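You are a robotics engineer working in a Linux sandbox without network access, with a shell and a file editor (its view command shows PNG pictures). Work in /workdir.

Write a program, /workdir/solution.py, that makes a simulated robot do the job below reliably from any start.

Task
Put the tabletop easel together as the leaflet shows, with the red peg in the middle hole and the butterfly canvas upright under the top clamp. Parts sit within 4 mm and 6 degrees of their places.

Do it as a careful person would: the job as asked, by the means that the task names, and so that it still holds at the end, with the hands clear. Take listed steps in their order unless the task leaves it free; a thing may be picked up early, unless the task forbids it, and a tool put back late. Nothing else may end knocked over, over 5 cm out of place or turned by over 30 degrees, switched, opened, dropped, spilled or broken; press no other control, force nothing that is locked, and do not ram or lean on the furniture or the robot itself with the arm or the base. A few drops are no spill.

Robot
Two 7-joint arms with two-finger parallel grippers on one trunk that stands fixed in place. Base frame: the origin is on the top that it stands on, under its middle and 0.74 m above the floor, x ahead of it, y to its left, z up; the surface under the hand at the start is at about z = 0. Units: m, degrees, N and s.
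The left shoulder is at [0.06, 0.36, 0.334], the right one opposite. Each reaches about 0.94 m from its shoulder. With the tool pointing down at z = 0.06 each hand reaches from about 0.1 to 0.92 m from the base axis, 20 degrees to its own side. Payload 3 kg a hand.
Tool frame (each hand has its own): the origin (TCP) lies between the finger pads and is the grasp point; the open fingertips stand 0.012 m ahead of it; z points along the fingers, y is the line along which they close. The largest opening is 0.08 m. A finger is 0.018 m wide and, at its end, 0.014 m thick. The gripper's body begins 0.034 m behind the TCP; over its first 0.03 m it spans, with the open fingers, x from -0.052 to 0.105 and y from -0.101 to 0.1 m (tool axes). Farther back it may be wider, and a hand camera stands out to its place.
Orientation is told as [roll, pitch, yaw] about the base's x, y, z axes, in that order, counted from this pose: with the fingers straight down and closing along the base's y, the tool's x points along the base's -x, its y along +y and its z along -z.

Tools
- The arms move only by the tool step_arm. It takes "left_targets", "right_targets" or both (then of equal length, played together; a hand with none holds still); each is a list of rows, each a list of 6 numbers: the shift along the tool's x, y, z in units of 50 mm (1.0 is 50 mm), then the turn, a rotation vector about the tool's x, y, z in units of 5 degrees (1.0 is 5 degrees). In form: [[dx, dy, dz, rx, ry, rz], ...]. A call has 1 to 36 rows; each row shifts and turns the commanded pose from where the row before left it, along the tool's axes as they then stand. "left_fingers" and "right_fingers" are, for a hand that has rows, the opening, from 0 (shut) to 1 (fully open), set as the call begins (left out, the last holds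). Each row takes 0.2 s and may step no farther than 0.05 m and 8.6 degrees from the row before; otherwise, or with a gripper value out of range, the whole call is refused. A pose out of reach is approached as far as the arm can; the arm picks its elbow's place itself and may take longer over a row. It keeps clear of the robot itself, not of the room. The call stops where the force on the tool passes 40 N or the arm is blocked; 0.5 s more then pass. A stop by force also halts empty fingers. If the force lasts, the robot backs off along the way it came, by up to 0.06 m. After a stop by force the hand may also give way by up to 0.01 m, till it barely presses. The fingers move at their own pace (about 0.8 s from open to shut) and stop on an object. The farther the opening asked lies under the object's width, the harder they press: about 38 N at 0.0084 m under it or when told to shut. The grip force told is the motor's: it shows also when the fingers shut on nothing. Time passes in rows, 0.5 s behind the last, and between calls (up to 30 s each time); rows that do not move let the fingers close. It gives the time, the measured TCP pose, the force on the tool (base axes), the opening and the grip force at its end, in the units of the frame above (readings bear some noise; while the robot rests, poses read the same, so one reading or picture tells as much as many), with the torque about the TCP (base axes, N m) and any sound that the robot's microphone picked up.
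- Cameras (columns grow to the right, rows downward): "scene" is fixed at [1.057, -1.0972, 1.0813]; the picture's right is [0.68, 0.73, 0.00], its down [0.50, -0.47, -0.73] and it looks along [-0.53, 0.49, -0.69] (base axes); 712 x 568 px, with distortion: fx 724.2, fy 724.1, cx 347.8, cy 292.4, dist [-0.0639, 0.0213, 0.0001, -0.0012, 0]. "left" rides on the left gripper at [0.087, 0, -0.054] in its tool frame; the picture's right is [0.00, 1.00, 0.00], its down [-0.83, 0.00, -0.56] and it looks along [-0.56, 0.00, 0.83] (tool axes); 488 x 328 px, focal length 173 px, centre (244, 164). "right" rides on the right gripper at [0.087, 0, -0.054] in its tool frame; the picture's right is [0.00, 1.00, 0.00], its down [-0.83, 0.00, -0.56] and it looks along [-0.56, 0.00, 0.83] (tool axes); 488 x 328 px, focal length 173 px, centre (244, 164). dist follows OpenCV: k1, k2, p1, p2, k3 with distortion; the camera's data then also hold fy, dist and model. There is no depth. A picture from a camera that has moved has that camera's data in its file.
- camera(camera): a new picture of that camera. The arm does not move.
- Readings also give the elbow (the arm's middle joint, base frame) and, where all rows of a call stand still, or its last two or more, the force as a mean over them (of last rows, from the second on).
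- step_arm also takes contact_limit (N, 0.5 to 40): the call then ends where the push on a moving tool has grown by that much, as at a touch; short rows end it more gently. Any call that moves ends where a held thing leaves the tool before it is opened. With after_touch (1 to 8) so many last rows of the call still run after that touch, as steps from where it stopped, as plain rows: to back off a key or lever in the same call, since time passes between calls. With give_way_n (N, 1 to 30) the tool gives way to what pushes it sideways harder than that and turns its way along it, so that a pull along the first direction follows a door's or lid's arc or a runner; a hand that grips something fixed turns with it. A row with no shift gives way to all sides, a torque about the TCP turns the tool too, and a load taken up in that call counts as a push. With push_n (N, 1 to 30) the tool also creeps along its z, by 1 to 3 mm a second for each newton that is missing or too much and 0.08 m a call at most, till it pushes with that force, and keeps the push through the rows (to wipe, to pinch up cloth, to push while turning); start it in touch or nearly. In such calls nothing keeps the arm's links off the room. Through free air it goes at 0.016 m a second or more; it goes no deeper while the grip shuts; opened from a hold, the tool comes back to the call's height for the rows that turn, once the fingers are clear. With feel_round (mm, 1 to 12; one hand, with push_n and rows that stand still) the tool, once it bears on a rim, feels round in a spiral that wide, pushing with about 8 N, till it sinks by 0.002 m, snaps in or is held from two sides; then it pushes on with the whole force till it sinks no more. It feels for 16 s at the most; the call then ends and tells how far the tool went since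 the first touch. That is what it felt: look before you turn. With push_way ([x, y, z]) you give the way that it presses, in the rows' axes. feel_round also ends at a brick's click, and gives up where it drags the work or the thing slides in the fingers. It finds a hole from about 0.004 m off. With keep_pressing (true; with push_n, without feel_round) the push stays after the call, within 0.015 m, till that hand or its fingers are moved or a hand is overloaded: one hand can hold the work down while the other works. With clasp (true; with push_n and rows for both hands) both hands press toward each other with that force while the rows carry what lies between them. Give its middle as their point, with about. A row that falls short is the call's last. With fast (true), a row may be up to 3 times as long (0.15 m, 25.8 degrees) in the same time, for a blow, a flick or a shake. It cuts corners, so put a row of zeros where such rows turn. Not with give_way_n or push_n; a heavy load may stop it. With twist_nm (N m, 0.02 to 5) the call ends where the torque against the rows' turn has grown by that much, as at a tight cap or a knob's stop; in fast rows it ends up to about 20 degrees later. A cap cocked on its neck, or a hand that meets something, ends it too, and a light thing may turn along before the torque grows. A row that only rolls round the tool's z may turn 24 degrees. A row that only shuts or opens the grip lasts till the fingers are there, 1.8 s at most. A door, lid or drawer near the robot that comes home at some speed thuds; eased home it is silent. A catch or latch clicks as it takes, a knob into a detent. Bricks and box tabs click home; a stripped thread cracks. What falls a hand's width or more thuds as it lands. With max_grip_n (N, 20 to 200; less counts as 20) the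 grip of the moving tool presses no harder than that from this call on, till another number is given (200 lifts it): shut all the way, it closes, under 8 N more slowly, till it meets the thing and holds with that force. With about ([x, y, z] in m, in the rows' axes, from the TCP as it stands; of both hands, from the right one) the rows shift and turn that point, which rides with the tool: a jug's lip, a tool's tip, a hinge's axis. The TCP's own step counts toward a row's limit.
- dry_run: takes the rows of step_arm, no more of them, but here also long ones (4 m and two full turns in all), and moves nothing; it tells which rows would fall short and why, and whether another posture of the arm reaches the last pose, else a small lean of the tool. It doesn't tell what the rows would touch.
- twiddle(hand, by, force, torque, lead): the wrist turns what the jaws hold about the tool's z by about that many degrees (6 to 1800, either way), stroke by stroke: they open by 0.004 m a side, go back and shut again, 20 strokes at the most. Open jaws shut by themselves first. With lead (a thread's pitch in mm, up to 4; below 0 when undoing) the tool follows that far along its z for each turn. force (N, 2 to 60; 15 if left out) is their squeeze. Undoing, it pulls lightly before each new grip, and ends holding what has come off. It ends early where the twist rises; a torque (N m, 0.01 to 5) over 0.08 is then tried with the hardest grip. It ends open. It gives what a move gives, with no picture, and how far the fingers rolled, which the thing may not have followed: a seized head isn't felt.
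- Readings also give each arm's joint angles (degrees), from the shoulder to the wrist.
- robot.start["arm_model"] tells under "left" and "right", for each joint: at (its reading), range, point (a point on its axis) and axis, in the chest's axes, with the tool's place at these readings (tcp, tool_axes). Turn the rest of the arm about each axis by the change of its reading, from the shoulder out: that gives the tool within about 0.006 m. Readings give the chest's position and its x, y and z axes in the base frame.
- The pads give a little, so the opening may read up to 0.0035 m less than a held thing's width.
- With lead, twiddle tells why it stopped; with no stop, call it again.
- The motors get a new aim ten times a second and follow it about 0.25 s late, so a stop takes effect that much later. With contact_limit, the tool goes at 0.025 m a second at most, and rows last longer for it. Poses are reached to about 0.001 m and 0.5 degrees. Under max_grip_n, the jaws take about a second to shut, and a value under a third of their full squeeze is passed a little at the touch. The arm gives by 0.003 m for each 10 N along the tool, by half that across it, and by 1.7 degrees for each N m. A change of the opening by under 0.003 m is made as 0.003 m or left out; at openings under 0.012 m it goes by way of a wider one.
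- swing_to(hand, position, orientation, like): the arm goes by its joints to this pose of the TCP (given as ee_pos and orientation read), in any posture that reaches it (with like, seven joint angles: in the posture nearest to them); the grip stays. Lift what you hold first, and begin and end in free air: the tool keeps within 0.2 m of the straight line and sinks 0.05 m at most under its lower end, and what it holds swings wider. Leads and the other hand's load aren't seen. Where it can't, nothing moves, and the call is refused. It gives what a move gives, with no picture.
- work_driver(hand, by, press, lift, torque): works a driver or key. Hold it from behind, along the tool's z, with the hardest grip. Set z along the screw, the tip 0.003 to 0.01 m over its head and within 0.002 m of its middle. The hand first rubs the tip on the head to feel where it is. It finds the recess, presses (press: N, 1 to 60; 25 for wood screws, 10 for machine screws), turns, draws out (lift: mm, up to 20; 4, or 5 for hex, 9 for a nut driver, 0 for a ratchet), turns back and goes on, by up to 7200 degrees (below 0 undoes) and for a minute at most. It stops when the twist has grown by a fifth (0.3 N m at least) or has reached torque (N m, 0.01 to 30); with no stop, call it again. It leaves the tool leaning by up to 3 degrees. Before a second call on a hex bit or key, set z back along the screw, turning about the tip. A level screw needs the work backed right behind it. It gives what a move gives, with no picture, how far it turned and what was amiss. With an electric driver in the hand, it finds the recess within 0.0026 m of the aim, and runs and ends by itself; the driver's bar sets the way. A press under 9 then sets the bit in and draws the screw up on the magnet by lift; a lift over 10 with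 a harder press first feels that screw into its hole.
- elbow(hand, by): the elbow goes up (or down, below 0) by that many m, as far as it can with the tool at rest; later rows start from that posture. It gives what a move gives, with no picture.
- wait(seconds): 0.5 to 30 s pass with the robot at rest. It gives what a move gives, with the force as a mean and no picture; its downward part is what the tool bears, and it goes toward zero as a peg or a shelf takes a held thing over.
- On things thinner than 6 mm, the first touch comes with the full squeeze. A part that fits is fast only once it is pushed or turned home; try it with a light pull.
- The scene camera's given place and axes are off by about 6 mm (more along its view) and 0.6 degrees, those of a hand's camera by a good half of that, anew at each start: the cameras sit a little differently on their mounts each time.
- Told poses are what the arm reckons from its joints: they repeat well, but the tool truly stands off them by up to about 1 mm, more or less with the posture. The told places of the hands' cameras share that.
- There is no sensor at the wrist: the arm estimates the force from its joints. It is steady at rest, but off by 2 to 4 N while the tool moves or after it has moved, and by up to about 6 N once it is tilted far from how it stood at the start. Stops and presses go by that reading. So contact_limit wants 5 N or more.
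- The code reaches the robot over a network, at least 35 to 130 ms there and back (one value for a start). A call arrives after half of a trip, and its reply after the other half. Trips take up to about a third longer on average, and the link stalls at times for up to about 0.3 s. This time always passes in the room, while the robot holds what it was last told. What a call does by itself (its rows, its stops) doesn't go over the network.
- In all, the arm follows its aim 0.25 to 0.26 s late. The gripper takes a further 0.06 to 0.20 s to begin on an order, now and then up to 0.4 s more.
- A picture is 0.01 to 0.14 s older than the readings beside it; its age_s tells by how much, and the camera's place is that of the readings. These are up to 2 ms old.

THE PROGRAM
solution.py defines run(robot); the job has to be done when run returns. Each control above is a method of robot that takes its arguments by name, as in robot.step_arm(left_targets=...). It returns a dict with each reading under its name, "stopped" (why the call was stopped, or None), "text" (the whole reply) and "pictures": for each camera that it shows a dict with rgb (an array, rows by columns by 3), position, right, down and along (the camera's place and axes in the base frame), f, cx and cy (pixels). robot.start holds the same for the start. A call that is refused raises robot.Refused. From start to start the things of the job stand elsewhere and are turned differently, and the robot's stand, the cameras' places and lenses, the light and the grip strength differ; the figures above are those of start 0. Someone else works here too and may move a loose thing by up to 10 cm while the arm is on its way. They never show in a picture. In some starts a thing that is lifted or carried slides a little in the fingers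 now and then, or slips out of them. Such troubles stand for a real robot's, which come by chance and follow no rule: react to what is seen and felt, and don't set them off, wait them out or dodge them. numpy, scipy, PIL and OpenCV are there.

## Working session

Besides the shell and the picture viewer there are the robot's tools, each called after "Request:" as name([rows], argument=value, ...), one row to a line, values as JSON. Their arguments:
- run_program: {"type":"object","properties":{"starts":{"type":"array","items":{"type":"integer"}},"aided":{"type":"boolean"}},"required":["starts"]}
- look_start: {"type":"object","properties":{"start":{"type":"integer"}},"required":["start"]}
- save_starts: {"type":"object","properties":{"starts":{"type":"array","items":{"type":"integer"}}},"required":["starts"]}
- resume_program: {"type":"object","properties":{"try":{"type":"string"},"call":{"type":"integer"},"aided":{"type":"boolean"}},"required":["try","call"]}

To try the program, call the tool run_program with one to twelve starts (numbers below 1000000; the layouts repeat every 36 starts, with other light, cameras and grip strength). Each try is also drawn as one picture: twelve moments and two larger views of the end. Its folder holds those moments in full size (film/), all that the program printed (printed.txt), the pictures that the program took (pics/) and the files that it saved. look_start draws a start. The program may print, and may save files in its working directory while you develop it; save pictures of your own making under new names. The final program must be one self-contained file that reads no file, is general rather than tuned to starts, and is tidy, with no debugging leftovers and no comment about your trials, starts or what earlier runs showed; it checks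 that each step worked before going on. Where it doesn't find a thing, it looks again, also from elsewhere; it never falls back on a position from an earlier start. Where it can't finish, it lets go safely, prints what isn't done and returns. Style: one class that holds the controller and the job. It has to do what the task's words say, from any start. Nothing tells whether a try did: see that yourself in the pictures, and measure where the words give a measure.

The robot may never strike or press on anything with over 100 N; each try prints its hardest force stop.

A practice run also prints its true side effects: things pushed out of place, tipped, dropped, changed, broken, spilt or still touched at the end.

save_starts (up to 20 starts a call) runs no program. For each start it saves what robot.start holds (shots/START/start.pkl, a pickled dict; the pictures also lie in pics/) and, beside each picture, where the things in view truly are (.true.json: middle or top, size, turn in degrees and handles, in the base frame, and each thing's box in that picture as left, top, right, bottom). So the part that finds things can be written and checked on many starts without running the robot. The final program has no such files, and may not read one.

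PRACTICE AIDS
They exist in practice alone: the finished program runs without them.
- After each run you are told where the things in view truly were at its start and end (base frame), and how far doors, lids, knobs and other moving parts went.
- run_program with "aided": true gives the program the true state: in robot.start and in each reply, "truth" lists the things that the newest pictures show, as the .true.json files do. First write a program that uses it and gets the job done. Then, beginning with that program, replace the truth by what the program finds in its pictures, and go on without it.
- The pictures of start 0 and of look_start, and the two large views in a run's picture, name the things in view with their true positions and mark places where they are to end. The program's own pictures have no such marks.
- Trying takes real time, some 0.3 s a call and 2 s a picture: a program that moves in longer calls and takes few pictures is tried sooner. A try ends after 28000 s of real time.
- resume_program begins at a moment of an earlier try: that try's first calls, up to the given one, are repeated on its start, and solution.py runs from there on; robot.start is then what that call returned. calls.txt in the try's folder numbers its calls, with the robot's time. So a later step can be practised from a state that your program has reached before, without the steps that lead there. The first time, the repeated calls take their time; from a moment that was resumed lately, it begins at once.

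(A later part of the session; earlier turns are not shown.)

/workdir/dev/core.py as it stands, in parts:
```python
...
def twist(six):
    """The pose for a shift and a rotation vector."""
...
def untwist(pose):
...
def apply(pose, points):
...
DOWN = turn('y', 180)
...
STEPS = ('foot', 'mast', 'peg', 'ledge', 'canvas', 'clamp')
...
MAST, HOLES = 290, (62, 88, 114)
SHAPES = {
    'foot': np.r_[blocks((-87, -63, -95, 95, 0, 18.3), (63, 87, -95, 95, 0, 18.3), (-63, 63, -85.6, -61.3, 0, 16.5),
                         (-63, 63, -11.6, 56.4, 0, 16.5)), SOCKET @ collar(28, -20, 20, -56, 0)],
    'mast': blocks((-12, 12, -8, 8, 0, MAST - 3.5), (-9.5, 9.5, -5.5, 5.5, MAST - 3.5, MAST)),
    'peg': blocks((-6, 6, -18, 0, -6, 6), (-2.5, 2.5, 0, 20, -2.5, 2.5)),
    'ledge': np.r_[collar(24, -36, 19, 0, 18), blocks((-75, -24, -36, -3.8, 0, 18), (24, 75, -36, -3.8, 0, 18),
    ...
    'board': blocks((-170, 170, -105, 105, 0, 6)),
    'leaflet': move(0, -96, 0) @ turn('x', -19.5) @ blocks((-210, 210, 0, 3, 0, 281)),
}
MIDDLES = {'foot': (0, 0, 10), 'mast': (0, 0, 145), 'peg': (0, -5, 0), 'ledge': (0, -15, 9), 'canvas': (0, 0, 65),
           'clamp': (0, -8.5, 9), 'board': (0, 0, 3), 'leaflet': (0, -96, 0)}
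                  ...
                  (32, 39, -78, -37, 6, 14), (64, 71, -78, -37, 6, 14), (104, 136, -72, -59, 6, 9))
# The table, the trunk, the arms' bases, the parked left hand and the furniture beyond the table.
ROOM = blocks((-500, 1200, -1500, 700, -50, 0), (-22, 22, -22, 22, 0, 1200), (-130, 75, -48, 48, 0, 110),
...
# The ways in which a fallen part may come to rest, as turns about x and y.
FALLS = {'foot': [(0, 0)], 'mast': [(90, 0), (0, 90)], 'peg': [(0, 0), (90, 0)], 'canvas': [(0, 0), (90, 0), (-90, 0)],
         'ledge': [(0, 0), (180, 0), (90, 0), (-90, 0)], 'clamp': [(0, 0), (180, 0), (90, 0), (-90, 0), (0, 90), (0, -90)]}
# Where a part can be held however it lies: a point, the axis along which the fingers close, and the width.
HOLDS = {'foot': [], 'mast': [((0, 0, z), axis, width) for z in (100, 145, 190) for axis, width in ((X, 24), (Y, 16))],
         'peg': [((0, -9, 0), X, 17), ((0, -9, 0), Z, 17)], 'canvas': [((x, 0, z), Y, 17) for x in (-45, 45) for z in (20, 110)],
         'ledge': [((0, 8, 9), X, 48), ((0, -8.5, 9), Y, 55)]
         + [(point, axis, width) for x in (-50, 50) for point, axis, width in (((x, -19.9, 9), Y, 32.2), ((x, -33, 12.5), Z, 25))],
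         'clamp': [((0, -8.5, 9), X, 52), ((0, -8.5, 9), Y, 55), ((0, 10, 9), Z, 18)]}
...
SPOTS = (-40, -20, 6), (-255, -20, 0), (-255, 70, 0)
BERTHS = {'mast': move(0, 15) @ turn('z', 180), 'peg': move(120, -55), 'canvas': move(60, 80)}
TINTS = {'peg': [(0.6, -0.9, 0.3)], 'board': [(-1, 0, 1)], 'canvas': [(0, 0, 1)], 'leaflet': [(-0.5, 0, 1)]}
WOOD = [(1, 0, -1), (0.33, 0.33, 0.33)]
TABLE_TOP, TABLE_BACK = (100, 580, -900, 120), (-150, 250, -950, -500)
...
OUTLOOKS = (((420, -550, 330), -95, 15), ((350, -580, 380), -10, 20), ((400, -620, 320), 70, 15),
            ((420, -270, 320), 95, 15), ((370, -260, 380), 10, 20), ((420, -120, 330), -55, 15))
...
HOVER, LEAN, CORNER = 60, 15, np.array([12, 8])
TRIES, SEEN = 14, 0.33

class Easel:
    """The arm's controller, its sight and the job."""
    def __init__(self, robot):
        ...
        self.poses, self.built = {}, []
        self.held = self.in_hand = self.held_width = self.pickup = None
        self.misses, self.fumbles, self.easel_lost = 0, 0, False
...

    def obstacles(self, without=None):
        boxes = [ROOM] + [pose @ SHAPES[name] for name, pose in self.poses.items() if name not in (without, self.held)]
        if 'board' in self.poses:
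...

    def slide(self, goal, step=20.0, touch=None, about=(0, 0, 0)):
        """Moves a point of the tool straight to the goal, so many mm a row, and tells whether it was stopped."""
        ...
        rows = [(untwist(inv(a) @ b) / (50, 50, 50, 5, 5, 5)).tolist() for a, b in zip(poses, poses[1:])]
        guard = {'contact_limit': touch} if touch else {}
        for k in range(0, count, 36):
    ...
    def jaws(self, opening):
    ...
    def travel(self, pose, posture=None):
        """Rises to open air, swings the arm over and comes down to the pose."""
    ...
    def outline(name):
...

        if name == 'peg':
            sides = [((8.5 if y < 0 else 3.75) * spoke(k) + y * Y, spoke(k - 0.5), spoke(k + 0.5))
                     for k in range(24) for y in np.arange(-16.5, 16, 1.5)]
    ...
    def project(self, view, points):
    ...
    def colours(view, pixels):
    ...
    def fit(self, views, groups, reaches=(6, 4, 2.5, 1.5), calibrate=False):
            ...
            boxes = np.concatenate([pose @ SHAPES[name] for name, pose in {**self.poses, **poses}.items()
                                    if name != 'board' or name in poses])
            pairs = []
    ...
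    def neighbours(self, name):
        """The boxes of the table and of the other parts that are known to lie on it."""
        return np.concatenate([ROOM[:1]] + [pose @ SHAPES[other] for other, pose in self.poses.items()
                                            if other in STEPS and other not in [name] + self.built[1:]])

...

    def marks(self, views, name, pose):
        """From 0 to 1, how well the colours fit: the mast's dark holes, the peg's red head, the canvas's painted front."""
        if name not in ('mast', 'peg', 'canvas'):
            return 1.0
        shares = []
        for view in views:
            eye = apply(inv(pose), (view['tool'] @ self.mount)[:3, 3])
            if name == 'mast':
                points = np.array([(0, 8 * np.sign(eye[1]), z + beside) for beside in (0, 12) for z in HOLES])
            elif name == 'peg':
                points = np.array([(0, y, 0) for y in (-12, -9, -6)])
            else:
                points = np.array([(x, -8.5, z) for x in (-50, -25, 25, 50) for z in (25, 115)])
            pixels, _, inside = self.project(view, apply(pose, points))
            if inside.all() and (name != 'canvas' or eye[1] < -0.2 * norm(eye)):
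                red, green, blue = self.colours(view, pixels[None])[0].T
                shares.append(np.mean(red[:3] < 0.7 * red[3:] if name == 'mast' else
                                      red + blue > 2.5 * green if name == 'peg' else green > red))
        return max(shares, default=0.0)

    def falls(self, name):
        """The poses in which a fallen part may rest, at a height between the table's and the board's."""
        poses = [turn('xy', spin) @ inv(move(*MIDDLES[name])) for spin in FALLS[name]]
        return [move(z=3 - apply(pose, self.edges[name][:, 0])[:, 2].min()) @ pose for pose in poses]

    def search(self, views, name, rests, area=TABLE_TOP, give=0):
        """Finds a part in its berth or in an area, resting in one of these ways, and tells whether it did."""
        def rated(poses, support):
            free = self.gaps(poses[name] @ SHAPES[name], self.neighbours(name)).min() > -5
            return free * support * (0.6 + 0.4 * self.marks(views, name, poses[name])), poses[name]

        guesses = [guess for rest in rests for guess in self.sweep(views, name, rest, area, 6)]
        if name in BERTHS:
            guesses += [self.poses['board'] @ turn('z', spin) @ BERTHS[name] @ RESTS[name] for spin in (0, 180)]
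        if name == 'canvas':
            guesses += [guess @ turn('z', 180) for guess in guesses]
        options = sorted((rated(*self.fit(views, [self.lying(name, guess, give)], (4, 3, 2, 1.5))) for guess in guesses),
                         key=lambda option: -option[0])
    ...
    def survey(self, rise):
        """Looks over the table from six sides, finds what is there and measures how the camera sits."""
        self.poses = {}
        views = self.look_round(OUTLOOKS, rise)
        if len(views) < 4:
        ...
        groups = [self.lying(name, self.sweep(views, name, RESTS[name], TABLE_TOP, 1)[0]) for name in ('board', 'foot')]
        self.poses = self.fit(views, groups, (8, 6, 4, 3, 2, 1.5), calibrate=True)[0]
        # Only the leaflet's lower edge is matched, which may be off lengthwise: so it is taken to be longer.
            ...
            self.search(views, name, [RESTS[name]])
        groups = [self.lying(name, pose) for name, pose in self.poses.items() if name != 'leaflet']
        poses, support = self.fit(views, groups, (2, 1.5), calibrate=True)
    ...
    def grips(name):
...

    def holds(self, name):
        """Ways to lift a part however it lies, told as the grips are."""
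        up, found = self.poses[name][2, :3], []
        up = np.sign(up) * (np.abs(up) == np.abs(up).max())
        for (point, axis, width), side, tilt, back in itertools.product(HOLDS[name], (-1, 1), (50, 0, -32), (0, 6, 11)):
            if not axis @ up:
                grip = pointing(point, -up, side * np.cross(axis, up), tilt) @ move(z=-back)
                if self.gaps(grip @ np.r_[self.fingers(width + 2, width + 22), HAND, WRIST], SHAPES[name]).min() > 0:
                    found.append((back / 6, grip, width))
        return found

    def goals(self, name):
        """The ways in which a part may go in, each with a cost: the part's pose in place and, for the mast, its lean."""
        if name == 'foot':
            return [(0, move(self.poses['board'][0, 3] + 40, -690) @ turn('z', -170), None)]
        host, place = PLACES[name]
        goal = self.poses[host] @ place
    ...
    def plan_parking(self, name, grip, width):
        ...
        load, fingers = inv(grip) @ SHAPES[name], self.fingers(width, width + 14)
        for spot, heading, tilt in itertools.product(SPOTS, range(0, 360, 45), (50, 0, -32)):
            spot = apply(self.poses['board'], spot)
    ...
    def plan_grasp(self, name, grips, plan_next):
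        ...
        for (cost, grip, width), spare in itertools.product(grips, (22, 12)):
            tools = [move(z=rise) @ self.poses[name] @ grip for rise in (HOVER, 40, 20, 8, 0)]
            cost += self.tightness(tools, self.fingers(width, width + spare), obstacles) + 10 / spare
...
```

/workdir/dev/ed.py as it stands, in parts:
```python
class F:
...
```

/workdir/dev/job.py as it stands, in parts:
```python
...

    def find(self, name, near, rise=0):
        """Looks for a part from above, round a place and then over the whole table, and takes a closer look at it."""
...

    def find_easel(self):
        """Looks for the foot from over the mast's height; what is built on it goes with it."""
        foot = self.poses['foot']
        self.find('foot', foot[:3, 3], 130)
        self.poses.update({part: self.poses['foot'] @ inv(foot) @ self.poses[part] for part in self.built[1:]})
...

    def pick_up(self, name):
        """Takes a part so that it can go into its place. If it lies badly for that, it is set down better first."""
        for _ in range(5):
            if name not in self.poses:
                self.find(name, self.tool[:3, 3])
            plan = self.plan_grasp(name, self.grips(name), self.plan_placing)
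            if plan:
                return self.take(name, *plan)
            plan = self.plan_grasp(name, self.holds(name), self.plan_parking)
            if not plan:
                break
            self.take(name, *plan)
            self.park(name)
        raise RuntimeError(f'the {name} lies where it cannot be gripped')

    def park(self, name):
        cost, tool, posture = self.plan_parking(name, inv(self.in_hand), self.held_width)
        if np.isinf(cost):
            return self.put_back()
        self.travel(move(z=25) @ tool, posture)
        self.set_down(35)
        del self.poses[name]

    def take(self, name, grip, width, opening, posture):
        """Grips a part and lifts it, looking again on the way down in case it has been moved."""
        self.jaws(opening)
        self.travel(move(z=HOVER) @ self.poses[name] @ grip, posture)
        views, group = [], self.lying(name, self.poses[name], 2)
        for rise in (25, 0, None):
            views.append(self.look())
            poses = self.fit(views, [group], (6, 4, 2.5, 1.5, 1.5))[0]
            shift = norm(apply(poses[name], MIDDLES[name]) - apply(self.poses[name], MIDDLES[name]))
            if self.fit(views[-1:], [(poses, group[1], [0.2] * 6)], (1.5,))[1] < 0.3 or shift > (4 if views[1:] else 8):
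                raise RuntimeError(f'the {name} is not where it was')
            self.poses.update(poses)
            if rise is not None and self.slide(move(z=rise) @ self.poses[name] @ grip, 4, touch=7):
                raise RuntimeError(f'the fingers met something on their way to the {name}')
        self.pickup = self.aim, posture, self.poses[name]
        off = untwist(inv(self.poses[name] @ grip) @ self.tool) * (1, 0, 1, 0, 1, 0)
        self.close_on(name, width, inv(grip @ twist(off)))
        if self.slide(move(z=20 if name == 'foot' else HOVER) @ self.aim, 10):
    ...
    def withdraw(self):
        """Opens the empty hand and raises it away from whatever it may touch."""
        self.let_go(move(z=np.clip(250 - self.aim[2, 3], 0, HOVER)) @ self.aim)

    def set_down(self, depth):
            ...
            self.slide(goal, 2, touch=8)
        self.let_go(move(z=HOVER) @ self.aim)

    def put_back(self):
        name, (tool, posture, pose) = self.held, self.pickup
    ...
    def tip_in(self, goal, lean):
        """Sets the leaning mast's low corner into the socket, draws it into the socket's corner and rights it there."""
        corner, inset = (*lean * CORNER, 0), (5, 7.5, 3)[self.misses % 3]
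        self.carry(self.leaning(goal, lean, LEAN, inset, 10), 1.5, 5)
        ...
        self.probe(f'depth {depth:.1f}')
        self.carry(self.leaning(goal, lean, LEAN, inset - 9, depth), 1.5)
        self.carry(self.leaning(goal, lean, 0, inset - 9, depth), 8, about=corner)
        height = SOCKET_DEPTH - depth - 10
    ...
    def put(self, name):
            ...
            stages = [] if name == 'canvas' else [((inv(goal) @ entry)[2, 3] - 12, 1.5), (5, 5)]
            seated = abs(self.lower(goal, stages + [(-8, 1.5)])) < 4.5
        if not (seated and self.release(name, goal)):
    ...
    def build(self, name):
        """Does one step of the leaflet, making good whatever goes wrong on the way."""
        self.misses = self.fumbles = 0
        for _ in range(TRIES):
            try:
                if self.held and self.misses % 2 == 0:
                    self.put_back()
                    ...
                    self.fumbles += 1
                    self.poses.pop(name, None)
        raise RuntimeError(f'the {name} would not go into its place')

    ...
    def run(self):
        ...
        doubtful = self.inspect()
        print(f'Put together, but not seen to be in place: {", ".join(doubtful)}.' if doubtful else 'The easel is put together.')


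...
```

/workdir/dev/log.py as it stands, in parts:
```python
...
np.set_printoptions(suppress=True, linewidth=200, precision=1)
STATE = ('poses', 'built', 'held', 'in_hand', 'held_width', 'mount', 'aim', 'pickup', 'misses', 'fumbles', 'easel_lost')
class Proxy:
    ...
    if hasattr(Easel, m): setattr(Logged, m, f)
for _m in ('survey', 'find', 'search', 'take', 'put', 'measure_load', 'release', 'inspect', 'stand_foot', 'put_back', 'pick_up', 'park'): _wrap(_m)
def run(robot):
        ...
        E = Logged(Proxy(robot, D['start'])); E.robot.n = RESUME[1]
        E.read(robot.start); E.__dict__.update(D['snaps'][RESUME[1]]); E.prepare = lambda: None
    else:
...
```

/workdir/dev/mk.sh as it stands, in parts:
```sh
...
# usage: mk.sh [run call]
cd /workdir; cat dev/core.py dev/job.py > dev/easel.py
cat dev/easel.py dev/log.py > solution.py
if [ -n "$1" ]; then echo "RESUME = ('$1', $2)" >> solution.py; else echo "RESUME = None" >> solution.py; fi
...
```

View /workdir/v/m.png

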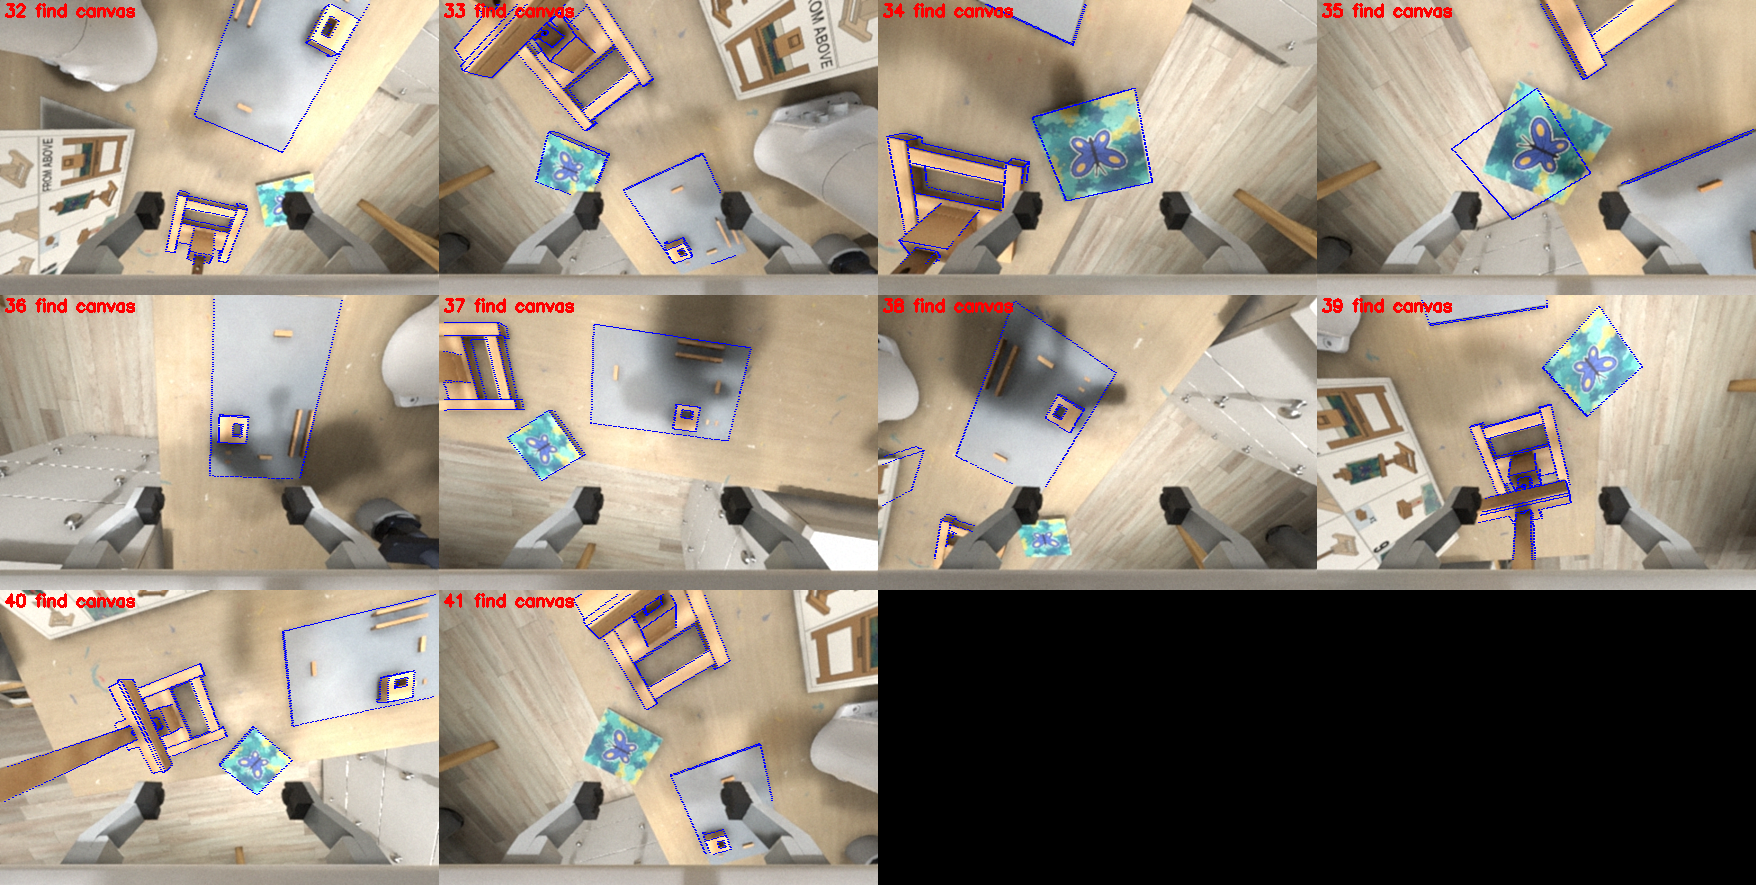

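```bash
cd /workdir; sed -n '121,126p' runs/026_start70/calls.txt | cut -c1-200; sed -n '133,138p' runs/026_start69/calls.txt | cut -c1-200; cat > dev/t27.py <<'E'
from show import *
for r,i in ((69,35),(61,37),(70,33)):
    D,E,view=load(f'026_start{r}'); print([(t['centre'],t['yaw'],t['tilt'],t['size']) for t in D['L'][i]['truth'] if 'butter' in t['name']])
for xe in (480,530,580):
    ob=blocks((-500,xe,-1500,700,-700,0),(-90, 140, -450, -270, 0, 200))
    for y in (-350,-450,-550):
        out=[]
        for a in (-75,-60,-45,-30,0,30,45,60,75):
            into=turn('z',a)[:3,:3]@-X; c=[]
            for s in (1,-1):
                T=pointing((xe+42,y,8.5),into,s*np.cross(Z,into),0)
                g=E.gaps(T@np.r_[HAND,WRIST,E.fingers(17,39)],ob).min()
                k=E.posture([T@move(z=-60),T,move(z=60)@T],ob)[0]
                c.append('x' if g<2 else '-' if np.isinf(k) else str(min(9,int(k))))
            out.append(f'{a}:'+''.join(c))
        print(xe,y,*out)
E
python3 dev/t27.py
```

```text
121 192.1 s step_arm
122 194.1 s step_arm
123 196.1 s swing_to
124 197.8 s swing_to
125 197.9 s camera
126 198.8 s step_arm
133 231.6 s step_arm
134 233.7 s step_arm
135 236.4 s swing_to
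136 238.1 s swing_to
137 238.2 s camera
138 239.2 s step_arm
[([0.324, -0.515, 0.065], -69.0, 0, [0.13, 0.017, 0.13])]
[([0.269, -0.174, 0.071], 95.0, 0, [0.13, 0.017, 0.13])]
[([0.522, -0.521, 0.009], -140.0, 90, [0.13, 0.017, 0.13])]
480 -350 -75:x1 -60:x1 -45:02 -30:-- 0:-- 30:-- 45:11 60:0x 75:0x
480 -450 -75:x2 -60:x2 -45:-- -30:-- 0:-- 30:-- 45:00 60:0x 75:0x
480 -550 -75:x- -60:x- -45:-- -30:-- 0:-- 30:11 45:00 60:0x 75:0x
530 -350 -75:x- -60:x- -45:-- -30:-- 0:-- 30:-- 45:-- 60:1x 75:-x
530 -450 -75:x- -60:x- -45:-- -30:-- 0:-- 30:-- 45:-- 60:0x 75:-x
530 -550 -75:x- -60:x- -45:-- -30:-- 0:-- 30:-- 45:11 60:0x 75:-x
580 -350 -75:x- -60:x- -45:-- -30:-- 0:-- 30:-- 45:-- 60:-x 75:-x
580 -450 -75:x- -60:x- -45:-- -30:-- 0:-- 30:-- 45:-- 60:1x 75:-x
580 -550 -75:x- -60:x- -45:-- -30:-- 0:-- 30:-- 45:-- 60:1x 75:-x
```

```bash
cd /workdir; ls shots | tr '\n' ' '; ls shots/1 shots/1/pics; python3 - <<'E'
import sys; sys.path.insert(0,'dev')
from mont import mont
import cv2,glob
ims=[cv2.imread(glob.glob(f'shots/{s}/pics/*scene.png')[0])[:,:,::-1][130:568,60:640] for s in (1,10,34)]
mont(ims,'v/m.png',3,1)
E
```

```text
0 1 10 11 12 13 14 15 16 17 18 19 2 20 21 22 23 24 25 26 27 28 29 3 30 31 32 33 34 35 4 5 6 7 8 9 shots/1:
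pics
start.pkl

shots/1/pics:
000_left.json
000_left.png
000_left.true.json
000_right.json
000_right.png
000_right.true.json
000_scene.json
000_scene.png
000_scene.true.json
```

View /workdir/v/m.png

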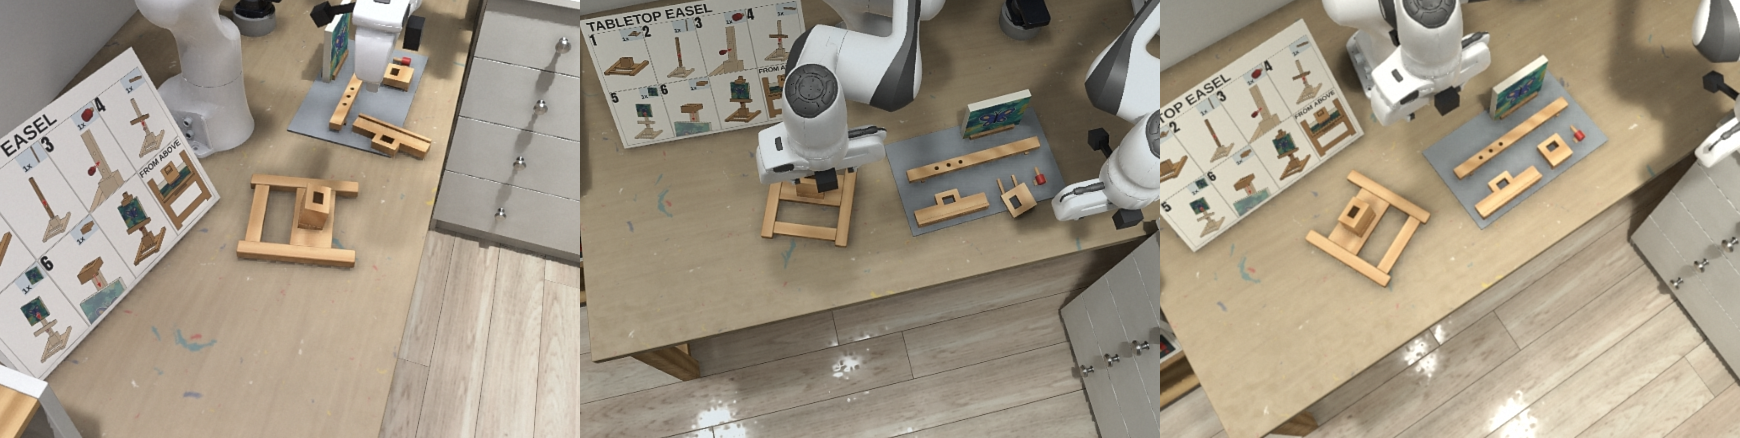

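```bash
cd /workdir; cp dev/core.py dev/core_v4.py; cp dev/job.py dev/job_v4.py; cat > dev/e6.py <<'E'
from ed import F
c=F('dev/core.py')
c.rep("""    'leaflet': move(0, -96, 0) @ turn('x', -19.5) @ blocks((-210, 210, 0, 3, 0, 281)),
""","""    'leaflet': move(0, -96, 0) @ turn('x', -19.5) @ blocks((-210, 210, 0, 3, 0, 281)),
    'table': blocks((-1700, 0, -1200, 1200, -100, 0)),
""")
c.cut("# The table, the trunk,","HAND = ","""# The trunk, the arms' bases, the parked left hand and the furniture beyond the table.
ROOM = blocks((-22, 22, -22, 22, 0, 1200), (-130, 75, -48, 48, 0, 110), (-90, 140, -450, -270, 0, 200),
              (-90, 140, 270, 450, 0, 450), (400, 680, 50, 450, 520, 900), (440, 1000, 100, 700, -700, 200))
""")
c.rep("'canvas': [(0, 0), (90, 0), (-90, 0)],","'canvas': [(0, 0), (90, 0)],")
c.rep("# Where a part can be held however","""# The turns that leave the canvas's outline as it is.
TWINS = {'canvas': [move(z=65) @ turn('yz', (a, b)) @ move(z=-65) for a in (0, 90, 180, 270) for b in (0, 180)]}
# Where a part can be held however""")
c.rep("'board': [(-1, 0, 1)], 'canvas': [(0, 0, 1)], ","'board': [(-1, 0, 1)], ")
c.rep("TRIES, SEEN = 14, 0.33","TILTS, TRIES, SEEN = (50, 0, -32, -40), 14, 0.33")
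c.rep("self.held = self.in_hand = self.held_width = self.pickup = None","self.target = self.held = self.in_hand = self.held_width = self.pickup = None")
c.rep("""    def obstacles(self, without=None):
        boxes = [ROOM] + [pose @ SHAPES[name] for name, pose in self.poses.items() if name not in (without, self.held)]""",
"""    def obstacles(self, *without):
        boxes = [ROOM] + [pose @ SHAPES[name] for name, pose in self.poses.items() if name not in (*without, self.held)]""")
c.rep("def slide(self, goal, step=20.0, touch=None, about=(0, 0, 0)):","def slide(self, goal, step=20.0, touch=None, about=(0, 0, 0), push=None):")
c.rep("guard = {'contact_limit': touch} if touch else {}","guard = {'contact_limit': touch} if touch else {'push_n': push} if push else {}")
c.rep("""        if name == 'peg':
            sides =""","""        if name == 'table':
            return np.array([(y * Y, X, Z) for y in range(-300, 300, 2)])
        if name == 'peg':
            sides =""")
c.rep("if name != 'board' or name in poses])","if name not in ('board', 'table') or name in poses])")
c.rep("""        return np.concatenate([ROOM[:1]] + [pose @ SHAPES[other] for other, pose in self.poses.items()
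                                            if other in STEPS and other not in [name] + self.built[1:]])""",
"""        return np.concatenate([pose @ SHAPES[other] for other, pose in self.poses.items()
                               if other not in [name, 'board', 'leaflet'] + self.built[1:]])""")
c.cut("    def marks(","    def falls(",'''    def marks(self, views, name, pose):
        """From 0 to 1, how well the colours fit: the mast's dark holes, the peg's red head, the upright butterfly."""
        if name not in ('mast', 'peg', 'canvas'):
            return 1.0
        shares = []
        for view in views:
            eye = apply(inv(pose), (view['tool'] @ self.mount)[:3, 3])
            if name == 'mast':
                points = [(0, 8 * np.sign(eye[1]), z + beside) for beside in (0, 12) for z in HOLES]
            elif name == 'peg':
                points = [(0, y, 0) for y in (-12, -9, -6)]
            else:
                points = [(side * x, -8.5, z) for x, z in ((23.5, 81), (32.5, 90), (30, 56)) for side in (-1, 1)]
            pixels, _, inside = self.project(view, apply(pose, points))
            red, green, blue = self.colours(view, pixels[None])[0].T
            if inside.all() and name != 'canvas':
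                shares.append(np.mean(red[:3] < 0.7 * red[3:] if name == 'mast' else red + blue > 2.5 * green))
            elif inside.all() and eye[1] < -0.2 * norm(eye):
                shares.append(np.mean([red[:2] > 1.4 * blue[:2], blue[2:4] > 1.15 * green[2:4],
                                       green[4:] > np.maximum(1.2 * red, 0.87 * blue)[4:]]))
        return max(shares, default=0.4 if name == 'canvas' else 0.0)

''')
c.rep("""            free = self.gaps(poses[name] @ SHAPES[name], self.neighbours(name)).min() > -5
            return free * support * (0.6 + 0.4 * self.marks(views, name, poses[name])), poses[name]
""","""            free = self.gaps(poses[name] @ SHAPES[name], self.neighbours(name)).min() > -5
            return max(((free * support * (0.6 + 0.4 * self.marks(views, name, twin)), twin)
                        for twin in poses[name] @ TWINS.get(name, [move()])), key=lambda option: option[0])
""")
c.rep("""        guesses = [guess for rest in rests""","""        self.poses.pop(name, None)
        guesses = [guess for rest in rests""")
c.rep("""        if name == 'canvas':
            guesses += [guess @ turn('z', 180) for guess in guesses]
""","")
c.rep("""        self.poses = {}
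        views = self.look_round(OUTLOOKS, rise)""","""        self.poses = {'table': move(1200)}
        views = self.look_round(OUTLOOKS, rise)""")
c.rep("self.poses = self.fit(views, groups, (8, 6, 4, 3, 2, 1.5), calibrate=True)[0]","self.poses.update(self.fit(views, groups, (8, 6, 4, 3, 2, 1.5), calibrate=True)[0])")
c.rep("self.poses.items() if name != 'leaflet']","self.poses.items() if name not in ('leaflet', 'table')]")
c.cut("    def holds(","    def goals(",'''    def holds(self, name):
        """Ways to lift a part however it lies, told as the grips are."""
        found = []
        for (point, axis, width), into, side, tilt, back in itertools.product(HOLDS[name], (X, Y, Z, -X, -Y, -Z), (-1, 1), TILTS, (0, 6, 11)):
            if not axis @ into and into @ self.poses[name][2, :3] < (0.3 if name == 'canvas' else -0.7):
                grip = pointing(point, into, side * np.cross(axis, into), tilt) @ move(z=-back)
                if self.gaps(grip @ np.r_[self.fingers(width + 2, width + 22), HAND, WRIST], SHAPES[name]).min() > 0:
                    found.append((back / 6, grip, width))
        return found

    @staticmethod
    def backed(tool, distance):
        """The tool drawn back from a grip: upwards, or lengthwise where one finger is over the other."""
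        return tool @ move(z=-distance) if abs(tool[2, 1]) > 0.8 else move(z=distance) @ tool

''')
c.rep("itertools.product(SPOTS, range(0, 360, 45), (50, 0, -32))","itertools.product(SPOTS, range(0, 360, 45), TILTS)")
c.rep("tools = [move(z=rise) @ self.poses[name] @ grip for rise in (HOVER, 40, 20, 8, 0)]","tools = [self.backed(self.poses[name] @ grip, distance) for distance in (HOVER, 40, 20, 8, 0)]")
c.save()
j=F('dev/job.py')
j.cut("    def find(self","    def find_easel(",'''    def find(self, name, rise=0):
        """Looks for a part from above, round the hand and then over the whole table, and takes a closer look at it."""
        def round_about(x, y, height, corners):
            return [((np.clip(x, 200 + height / 2, 480) + u * height, y + v * height, height), -200 * v, 15) for u, v in corners]

        self.jaws(80)
        for outlooks in (round_about(*self.tool[:2, 3], 330, ((-0.1, 0.33), (0.1, -0.33))), OUTLOOKS[3:], OUTLOOKS[:3], OUTLOOKS):
            if self.search(self.look_round(outlooks, rise), name, self.falls(name), give=12):
                x, y, z = apply(self.poses[name], MIDDLES[name])
                views = self.look_round(round_about(x, y, 200 + z, ((-0.3, -0.3), (0.3, -0.3), (0.3, 0.3), (-0.3, 0.3))), rise)
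                if self.search(views, name, self.falls(name), (x - 110, x + 110, y - 110, y + 110), 12, [self.poses[name]]):
                    return
        raise LookupError(f'the {name} is not to be found')

    def find_edge(self):
        """Measures where the table's front edge runs."""
        guess = move(TABLE_TOP[1], -450)
        poses, support = self.refit(self.look_round(OUTLOOKS[1:5]), {'table': guess}, guess, (10, 0.01, 0.01, 0.01, 0.01, 2),
                                    [(x, 0, 0, 0, 0, 0) for x in range(-150, 100, 10)])
        self.probe(f'edge {support:.2f}')
        if support < SEEN:
            raise RuntimeError("the table's edge is not to be seen")
        self.poses.update(poses)

''')
j.rep("self.find('foot', foot[:3, 3], 130)","self.find('foot', 130)")
j.cut("    def pick_up(","    def park(",'''    def pick_up(self, name):
        """Takes a part so that it can go into its place. If it lies badly for that, things are rearranged first."""
        for _ in range(6):
            self.target = name
            for part in STEPS[len(self.built):]:
                if part not in self.poses:
                    self.find(part)
            plan = self.plan_grasp(name, self.grips(name), self.plan_placing)
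            if plan:
                return self.take(name, *plan)
            if not self.rearrange(name):
                break
        raise RuntimeError(f'the {name} lies where it cannot be gripped')

    def rearrange(self, name):
        """Sets a part down better or, if it cannot be lifted, moves its nearest neighbour out of the way."""
        gaps = {part: self.gaps(self.poses[name] @ SHAPES[name], self.poses[part] @ SHAPES[part]).min()
                for part in STEPS[len(self.built):]}
        for part in sorted((part for part in gaps if gaps[part] < 80), key=gaps.get):
            plan = self.plan_grasp(part, self.holds(part), self.plan_parking)
            if plan:
                self.take(part, *plan)
                self.park(part)
                return True
            if part == name == 'canvas' and abs(self.poses[name][2, 1]) > 0.8:
                self.draw_out()
                return True
        return False

    def draw_out(self):
        """Draws the flat canvas along under the fingertips until a corner stands out over the table's edge."""
        self.find_edge()
        canvas = self.poses['canvas']
        middle = apply(canvas, MIDDLES['canvas'])
        spin = (105 - np.degrees(np.arctan2(canvas[1, 0], canvas[0, 0]))) % 90 - 45
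        start = move(*middle + 20.5 * Z) @ turn('z', -spin) @ DOWN
        ends = [move(*apply(self.poses['table'], (-20, y, 0))[:2], start[2, 3]) @ DOWN for y in range(-120, 61, 20)]

        def crowding(end):
            way = [start @ twist(share * untwist(inv(start) @ end)) @ inv(start) @ canvas for share in np.linspace(0, 1, 12)]
            gaps = self.gaps(np.array(way) @ SHAPES['canvas'], self.obstacles('canvas', 'table'))
            return np.maximum(25 - gaps, 0).sum() + norm(end[:3, 3] - middle) / 20

        self.jaws(50)
        self.travel(move(z=25) @ start)
        self.slide(move(z=-8) @ start, 2, touch=5)
        self.slide(move(z=self.aim[2, 3] - start[2, 3]) @ min(ends, key=crowding), 8, push=8)
        self.aim = self.tool
        self.slide(move(z=HOVER) @ self.aim)
        del self.poses['canvas']

''')
j.rep("""        self.jaws(opening)
        self.travel(move(z=HOVER) @ self.poses[name] @ grip, posture)""","""        self.target = name
        self.jaws(opening)
        self.travel(self.backed(self.poses[name] @ grip, HOVER), posture)""")
j.rep("for rise in (25, 0, None):","for distance in (25, 0, None):")
j.rep("if rise is not None and self.slide(move(z=rise) @ self.poses[name] @ grip, 4, touch=7):","if distance is not None and self.slide(self.backed(self.poses[name] @ grip, distance), 4, touch=7):")
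j.rep('''"""Opens the empty hand and raises it away from whatever it may touch."""
        self.let_go(move(z=np.clip(250 - self.aim[2, 3], 0, HOVER)) @ self.aim)''','''"""Opens the empty hand and draws it away from whatever it may touch."""
        self.let_go(self.backed(self.aim, np.clip(250 - self.aim[2, 3], 0, HOVER)))''')
j.rep("self.let_go(move(z=HOVER) @ self.aim)\n\n    def put_back","self.let_go(self.backed(self.aim, HOVER))\n\n    def put_back")
j.rep("""        self.carry(self.leaning(goal, lean, LEAN, inset - 9, depth), 1.5)
        self.carry(self.leaning(goal, lean, 0, inset - 9, depth), 8, about=corner)""",
"""        # The arm gives as the corner is held back, which would lift it over the rim: so it is aimed deeper.
        self.carry(self.leaning(goal, lean, LEAN, inset - 9, depth + 2.5), 1.5)
        self.carry(self.leaning(goal, lean, 0, inset - 9, depth + 0.5), 8, about=corner)""")
j.rep("(5, 7.5, 3)[self.misses % 3]","(6, 7.5, 4)[self.misses % 3]")
j.rep("seated = abs(self.lower(goal, stages + [(-8, 1.5)])) < 4.5","seated = -7.5 < self.lower(goal, stages + [(-10, 1.5)]) < 4.5")
j.rep("if self.held and self.misses % 2 == 0:","if self.held and (self.held != name or self.misses % 2 == 0):")
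j.rep("self.poses.pop(name, None)\n        raise","self.poses.pop(self.target, None)\n        raise")
j.rep("self.misses = self.fumbles = 0\n","self.target, self.misses, self.fumbles = name, 0, 0\n")
j.save()
c=F('dev/core.py')
c.rep("def search(self, views, name, rests, area=TABLE_TOP, give=0):","def search(self, views, name, rests, area=TABLE_TOP, give=0):")
c.rep("""        self.poses.pop(name, None)
        guesses = [guess for rest in rests for guess in self.sweep(views, name, rest, area, 6)]""","""        guesses = [self.poses.pop(name)] if name in self.poses else []
        if not views:
            return False
        guesses += [guess for rest in rests for guess in self.sweep(views, name, rest, area, 6)]""")
c.save()
j=F('dev/job.py'); j.rep(", 12, [self.poses[name]]):",", 12):"); j.save()
l=F('dev/log.py'); l.rep("'easel_lost')","'easel_lost', 'target')").rep("'pick_up', 'park')","'pick_up', 'park', 'draw_out')").rep("E.prepare = lambda: None","E.prepare = lambda: None; E.poses.setdefault('table', move(1200))").save()
E
python3 dev/e6.py; dev/mk.sh; cat > dev/t28.py <<'E'
from t4 import *
from multiprocessing import Pool
def job(p):
    D=pickle.load(open(p,'rb')); shots=(D.get('shots') or D['L'])[:6]
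    R=Fake(D['start'],shots); E=Easel(R); R.E=E; E.travel=lambda *a,**k:None; log=[]; E.probe=log.append; ok=E.survey(0)
    R.shots=list(shots); views=[E.look() for _ in range(6)]; truth=sum([x['truth'] or [] for x in shots],[])
    bad=[f'{n}{err(n,T,truth).round()}' for n,T in E.poses.items() if n in STEPS and np.abs(err(n,T,truth)).max()>5]+[n for n in STEPS if n not in E.poses]
    m=[round(6*E.marks(views,'canvas',E.poses['canvas']@t),1) for t in TWINS['canvas'][::2]+TWINS['canvas'][1:2]]
    R.shots=list(shots[1:5]); E.find_edge(); T=E.poses['table']
    return int(p[14:16]),dict(E.poses),f"{p[14:16]} {bad or ''} m{','.join(f'{x:g}' for x in m)} {log[-1][5:]} e{T[0,3]-E.poses['board'][0,3]:.0f} {untwist(T)[5]:.1f} x{T[0,3]:.0f}"
if __name__=='__main__':
    r=sorted(Pool(2).map(job,glob.glob('runs/007*/survey.pkl')+glob.glob('runs/020*/log.pkl')+glob.glob('runs/026*/log.pkl')),key=lambda x:x[0])
    print(' | '.join(x[2] for x in r)); pickle.dump({x[0]:x[1] for x in r},open('dev/all36.pkl','wb'))
E
OMP_NUM_THREADS=1 timeout 560 python3 dev/t28.py 2>&1 | tail -20
```

```text
  File "/workdir/dev/easel.py", line 394, in look
    picture = self.robot.camera(camera='right')['pictures']['right']
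              ~~~~~~~~~~~~~~~~~^^^^^^^^^^^^^^^^
  File "/workdir/dev/off.py", line 15, in camera
    x=s.shots.pop(0); s.E.read(x['read']); return dict(pictures={'right':x['pic']})
IndexError: pop from empty list
"""

The above exception was the direct cause of the following exception:

Traceback (most recent call last):
  File "/workdir/dev/t28.py", line 12, in <module>
    r=sorted(Pool(2).map(job,glob.glob('runs/007*/survey.pkl')+glob.glob('runs/020*/log.pkl')+glob.glob('runs/026*/log.pkl')),key=lambda x:x[0])
             ~~~~~~~~~~~^^^^^^^^^^^^^^^^^^^^^^^^^^^^^^^^^^^^^^^^^^^^^^^^^^^^^^^^^^^^^^^^^^^^^^^^^^^^^^^^^^^^^^^^^^^^^^^^^^^^^
IndexError: pop from empty list
```

```bash
cd /workdir; python3 - <<'E'
import sys; sys.path.insert(0,'dev')
from ed import F
f=F('dev/t28.py')
f.rep("shots=(D.get('shots') or D['L'])[:6]","shots=[x for x in (D.get('shots') or D['L'])[:6] if x.get('stage','survey')=='survey']\n    if len(shots)<4: return int(p[14:16]),None,p")
f.rep("E.travel=lambda *a,**k:None; log","views=[E.look() for _ in shots]; E.look_round=lambda o,r=0:views if len(o)==6 else views[1:5]; log")
f.rep("R.shots=list(shots); views=[E.look() for _ in range(6)]; ","")
f.rep("R.shots=list(shots[1:5]); ","")
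f.save()
E
OMP_NUM_THREADS=1 timeout 560 python3 dev/t28.py 2>&1 | tail -8
```

```text
36  m6,2,0,2,2.4 0.66 e219 -0.2 x546 | 37  m6,2,0,2,2.4 0.38 e194 0.2 x498 | 38  m6,2,0,2,2.4 0.78 e208 0.1 x547 | 39  m6,2,0,2,2.4 0.35 e217 -0.0 x496 | 40  m6,2,0,2,2.4 0.48 e189 -0.0 x496 | 41  m6,2,1,1,2.4 0.74 e195 0.2 x447 | 42  m6,2,0,2,2.4 0.44 e224 0.1 x549 | 43  m6,2,0,2,2.4 0.65 e193 -0.0 x546 | 44  m6,2,0,2,2.4 0.61 e207 -0.0 x446 | 45  m6,2,0,2,2.4 0.64 e186 0.1 x498 | 46  m6,2,0,2,2.4 0.60 e216 -0.0 x547 | 47  m6,2,0,2,2.4 0.47 e204 0.1 x496 | 48  m6,2,0,2,2.4 0.59 e219 0.1 x548 | runs/020_start49/log.pkl | 50  m6,2,0,2,2.4 0.61 e201 -0.0 x548 | 51  m5,2,0,2,2.4 0.61 e214 0.0 x547 | 52  m6,2,0,2,2.4 0.45 e216 0.0 x547 | 53  m6,2,0,2,2.4 0.65 e208 -0.0 x548 | 54  m6,2,0,2,2.4 0.62 e215 0.0 x547 | 55  m6,2,0,2,2.4 0.69 e224 -0.0 x547 | 56  m6,2,0,2,2.4 0.47 e215 -0.0 x548 | 57  m6,2,0,2,2.4 0.73 e192 -0.2 x497 | 58  m5,2,0,2,2.4 0.48 e222 0.0 x496 | 59  m6,2,0,2,2.4 0.67 e210 -0.0 x547 | 60  m6,2,0,2,2.4 0.61 e213 -0.1 x547 | 61  m6,2,0,2,2.4 0.63 e192 0.1 x548 | 62  m6,2,0,2,2.4 0.46 e203 -0.0 x548 | 63  m6,2,0,2,2.4 0.56 e224 0.2 x547 | 64  m5,2,0,2,2.4 0.57 e217 -0.1 x495 | 65  m6,2,0,2,2.4 0.50 e184 0.1 x495 | 66  m6,1,0,2,2.4 0.50 e197 0.1 x547 | 67  m5,2,0,2,2.4 0.53 e201 -0.1 x498 | 68  m6,2,0,2,2.4 0.59 e220 0.1 x548 | 69  m6,2,0,3,2.4 0.48 e196 -0.0 x547 | 70  m6,2,0,2,2.4 0.50 e214 0.0 x547 | 71  m6,2,0,2,2.4 0.63 e213 0.1 x549
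```

```bash
cd /workdir; sed -i "s/if support < SEEN:\n            raise RuntimeError(\"the table/XX/" dev/job.py; python3 - <<'E'
import sys; sys.path.insert(0,'dev')
from ed import F
F('dev/job.py').rep('''if support < SEEN:
            raise RuntimeError("the table''','''if support < 0.25:
            raise RuntimeError("the table''').save()
E
dev/mk.sh; cat > dev/dry.py <<'E'
"""Dry run of the whole job with a kinematic stand-in."""
from show import *
from multiprocessing import Pool
import io,contextlib
ALL=pickle.load(open('dev/all36.pkl','rb')); START=pickle.load(open('runs/020_start52/log.pkl','rb'))['start']
def make(s):
    E=Easel(Fake(START)); E.poses=dict(ALL[s]); edge=E.poses['table']; E.poses['table']=move(1200); E.out=[]; E.stray={}
    def swing(h,pose,q):
        if E.held:
            T=E.forward(np.linspace(E.joints,q,12))[0]@E.in_hand; x=(T@(*MIDDLES[E.held],1))[:,0].max()
            E.stray[E.held]=min(E.stray.get(E.held,999),edge[0,3]-x)
        if h=='right': E.tool=E.aim=pose; E.joints=np.array(q)
    def slide(goal,step=20,touch=None,about=0,push=None):
        if touch and E.held in ('mast','ledge','canvas','clamp') and E.built and E.held==STEPS[len(E.built)]:
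            g=E.goals(E.held)[0][1]; p=(inv(g)@goal@E.in_hand)[:3,3]; h=p[2]
            if -12<h<-3 and norm(p[:2])<9: goal=move(*-h*g[:3,2])@goal; E.tool=E.aim=goal; return True
        if push: E.true['canvas']=goal@inv(E.aim)@E.poses['canvas']
        q,ok=E.inverse(goal,E.joints[None])
        if not ok[0]: E.out.append('REACH')
        E.joints=q[0]; E.tool=E.aim=goal
    take=E.take
    def tk(n,g,w,*a): E.w=w; take(n,g,w,*a)
    def jaws(o): E.opening=o or E.w
    park=E.park; E.true={}
    def pk(n):
        park(n); T=move(z=-50)@E.aim@E.in_hand; up=T[2,:3]; k=np.abs(up).argmax(); u=np.eye(3)[k]*np.sign(up[k])
        R=Rotation.align_vectors([Z],[T[:3,:3]@u])[0].as_matrix(); m=apply(T,MIDDLES[n]); T=T.copy(); T[:3,:3]=R@T[:3,:3]; T[:3,3]+=m-apply(T,MIDDLES[n])
        T[2,3]+=3-apply(T,E.edges[n][:,0])[:,2].min(); E.true[n]=T; E.out.append(f'park {n} {up.round(1)}')
    def find(n,rise=0): E.poses[n]=E.true[n]
    def fe(): E.poses['table']=edge; E.out.append('draw')
    E.swing,E.slide,E.take,E.jaws,E.prepare,E.park,E.find,E.find_edge=swing,slide,tk,jaws,lambda:None,pk,find,fe
    E.look=lambda:{}; E.fit=lambda v,g,*a,**k:({n:p for x in g for n,p in x[0].items()},0.7)
    return E
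def job(s):
    if ALL[s] is None: return ''
    E=make(s); t=time.process_time(); f=io.StringIO()
    with contextlib.redirect_stdout(f): E.run()
    txt=f.getvalue().replace('The easel is put together.\n','')[:150]
    return f"{s} {[int(v) for v in E.stray.values()]} {time.process_time()-t:.0f}s {E.out or ''}{txt}".replace(', ',',')
if __name__=='__main__': print(' | '.join(Pool(2).map(job,[int(a) for a in sys.argv[1:]] or sorted(ALL))))
E
OMP_NUM_THREADS=1 timeout 560 python3 dev/dry.py 2>&1 | tail -20
```

```text
36 [179,134,123,138,142,96] 5s  | 37 [154,108,104,108,128,115] 6s  | 38 [167,123,104,122,139,114] 6s  | 39 [173,130,126,135,127,103] 7s  | 40 [134,103,87,85,121,84] 9s  | 41 [154,100,103,107,113,81] 9s  | 42 [183,138,128,134,145,135] 6s  | 43 [153,108,92,101,100,109] 6s  | 44 [163,116,111,117,106,132] 8s  | 45 [146,101,99,107,89,107] 7s  | 46 [167,131,129,126,136,123] 7s  | 47 [145,116,113,116,121,110] 8s  | 48 [164,134,132,120,174,100] 7s  |  | 50 [160,115,113,117,101,105] 8s  | 51 [174,125,116,123,144,101] 8s  | 52 [175,130,123,89,172,126] 8s  | 53 [168,123,105,106,142,130] 7s  | 54 [174,129,112,110,154,89] 8s  | 55 [183,138,131,141,182,98] 7s  | 56 [167,129,127,131,155,135] 6s  | 57 [151,106,105,98,140,86] 8s  | 58 [181,132,121,134,141,70] 9s  | 59 [166,125,123,103,122,129] 7s  | 60 [172,127,110,118,155,162] 12s ['park clamp [ 0. -0.  1.]','park clamp [0. 0. 1.]'] | 61 [151,104,105,92,109,118] 6s  | 62 [162,117,115,102,151,128] 5s  | 63 [183,138,121,140,162,145] 6s  | 64 [148,130,130,134,142,141] 6s  | 65 [143,97,96,81,90,99] 7s  | 66 [157,112,110,97,157,126] 7s  | 67 [138,115,112,96,123,119] 8s  | 68 [180,134,133,135,179,134] 7s  | 69 [155,110,108,89,155,117] 6s  | 70 [174,129,127,132,173,125] 6s  | 71 [173,128,111,112,172,108] 7s 
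```

```bash
cd /workdir; dev/n.sh 026_start70 BEGIN 20 | tail -3; cat > dev/t29.py <<'E'
from dry import *
def job(k):
    rng=np.random.default_rng(k); s=[s for s in ALL if ALL[s]][k]; E=make(s); E.built=[]
    with contextlib.redirect_stdout(io.StringIO()):
        for n in STEPS[:4]: E.build(n)
    E.out=[]; B=E.poses['board']
    E.poses['canvas']=move(B[0,3]+rng.uniform(-80,100),rng.uniform(-520,-480),-3)@turn('z',rng.uniform(0,360))@E.falls('canvas')[1]@TWINS['canvas'][k%8]
    t=time.process_time(); f=io.StringIO()
    with contextlib.redirect_stdout(f):
        try: E.build('canvas')
        except RuntimeError as e: print(e)
    return f"{s} {time.process_time()-t:.0f}s {' '.join(E.out[:6]).replace('canvas','')} {f.getvalue()[:60]}"
if __name__=='__main__': print('\n'.join(Pool(2).map(job,range(14))))
E
OMP_NUM_THREADS=1 timeout 560 python3 dev/t29.py 2>&1 | tail -20
```

```text
[122 put canvas] BEGIN
[127 pick_up canvas] BEGIN
[127 find canvas] BEGIN
    self.find(part)
    ~~~~~~~~~^^^^^^
  File "/workdir/dev/dry.py", line 29, in find
    def find(n,rise=0): E.poses[n]=E.true[n]
                                   ~~~~~~^^^
KeyError: 'canvas'
"""

The above exception was the direct cause of the following exception:

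Traceback (most recent call last):
  File "/workdir/dev/t29.py", line 13, in <module>
    if __name__=='__main__': print('\n'.join(Pool(2).map(job,range(14))))
                                             ~~~~~~~~~~~^^^^^^^^^^^^^^^
KeyError: 'canvas'
```

```bash
cd /workdir; sed -i "s/    E.poses\['canvas'\]=move/    E.true['canvas']=E.poses['canvas']=move/; s/f.getvalue()\[:60\]/f.getvalue()[:60].replace(chr(10),' ')/" dev/t29.py; OMP_NUM_THREADS=1 timeout 560 python3 dev/t29.py 2>&1 | tail -14
```

```text
36 188s draw draw draw draw draw draw Setback: the canvas lies where it cannot be gripped. Setback
37 5s draw draw draw draw draw draw Setback: a pose is out of reach. Setback: a pose is out of r
38 4s draw REACH REACH REACH REACH park  [1. 0. 0.] 
39 5s draw draw draw draw draw draw Setback: a pose is out of reach. Setback: a pose is out of r
40 4s draw REACH REACH park  [ 0. -0.  1.] 
41 5s draw draw draw draw draw draw Setback: a pose is out of reach. Setback: a pose is out of r
42 5s draw REACH park  [1. 0. 0.] 
43 42s draw park  [ 0.  0. -1.] park  [1. 0. 0.] park  [1. 0. 0.] park  [1. 0. 0.] park  [ 1. -0. -0.] Setback: the canvas lies where it cannot be gripped. 
44 5s draw draw draw draw draw draw Setback: a pose is out of reach. Setback: a pose is out of r
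45 15s draw REACH park  [ 1. -0. -0.] park  [ 1.  0. -0.] park  [ 1.  -0.   0.1] 
46 5s draw REACH park  [ 1.  0. -0.] 
47 5s draw draw draw draw draw draw Setback: a pose is out of reach. Setback: a pose is out of r
48 5s draw draw draw draw draw draw Setback: a pose is out of reach. Setback: a pose is out of r
50 3s draw park  [-0. -0.  1.] 
```

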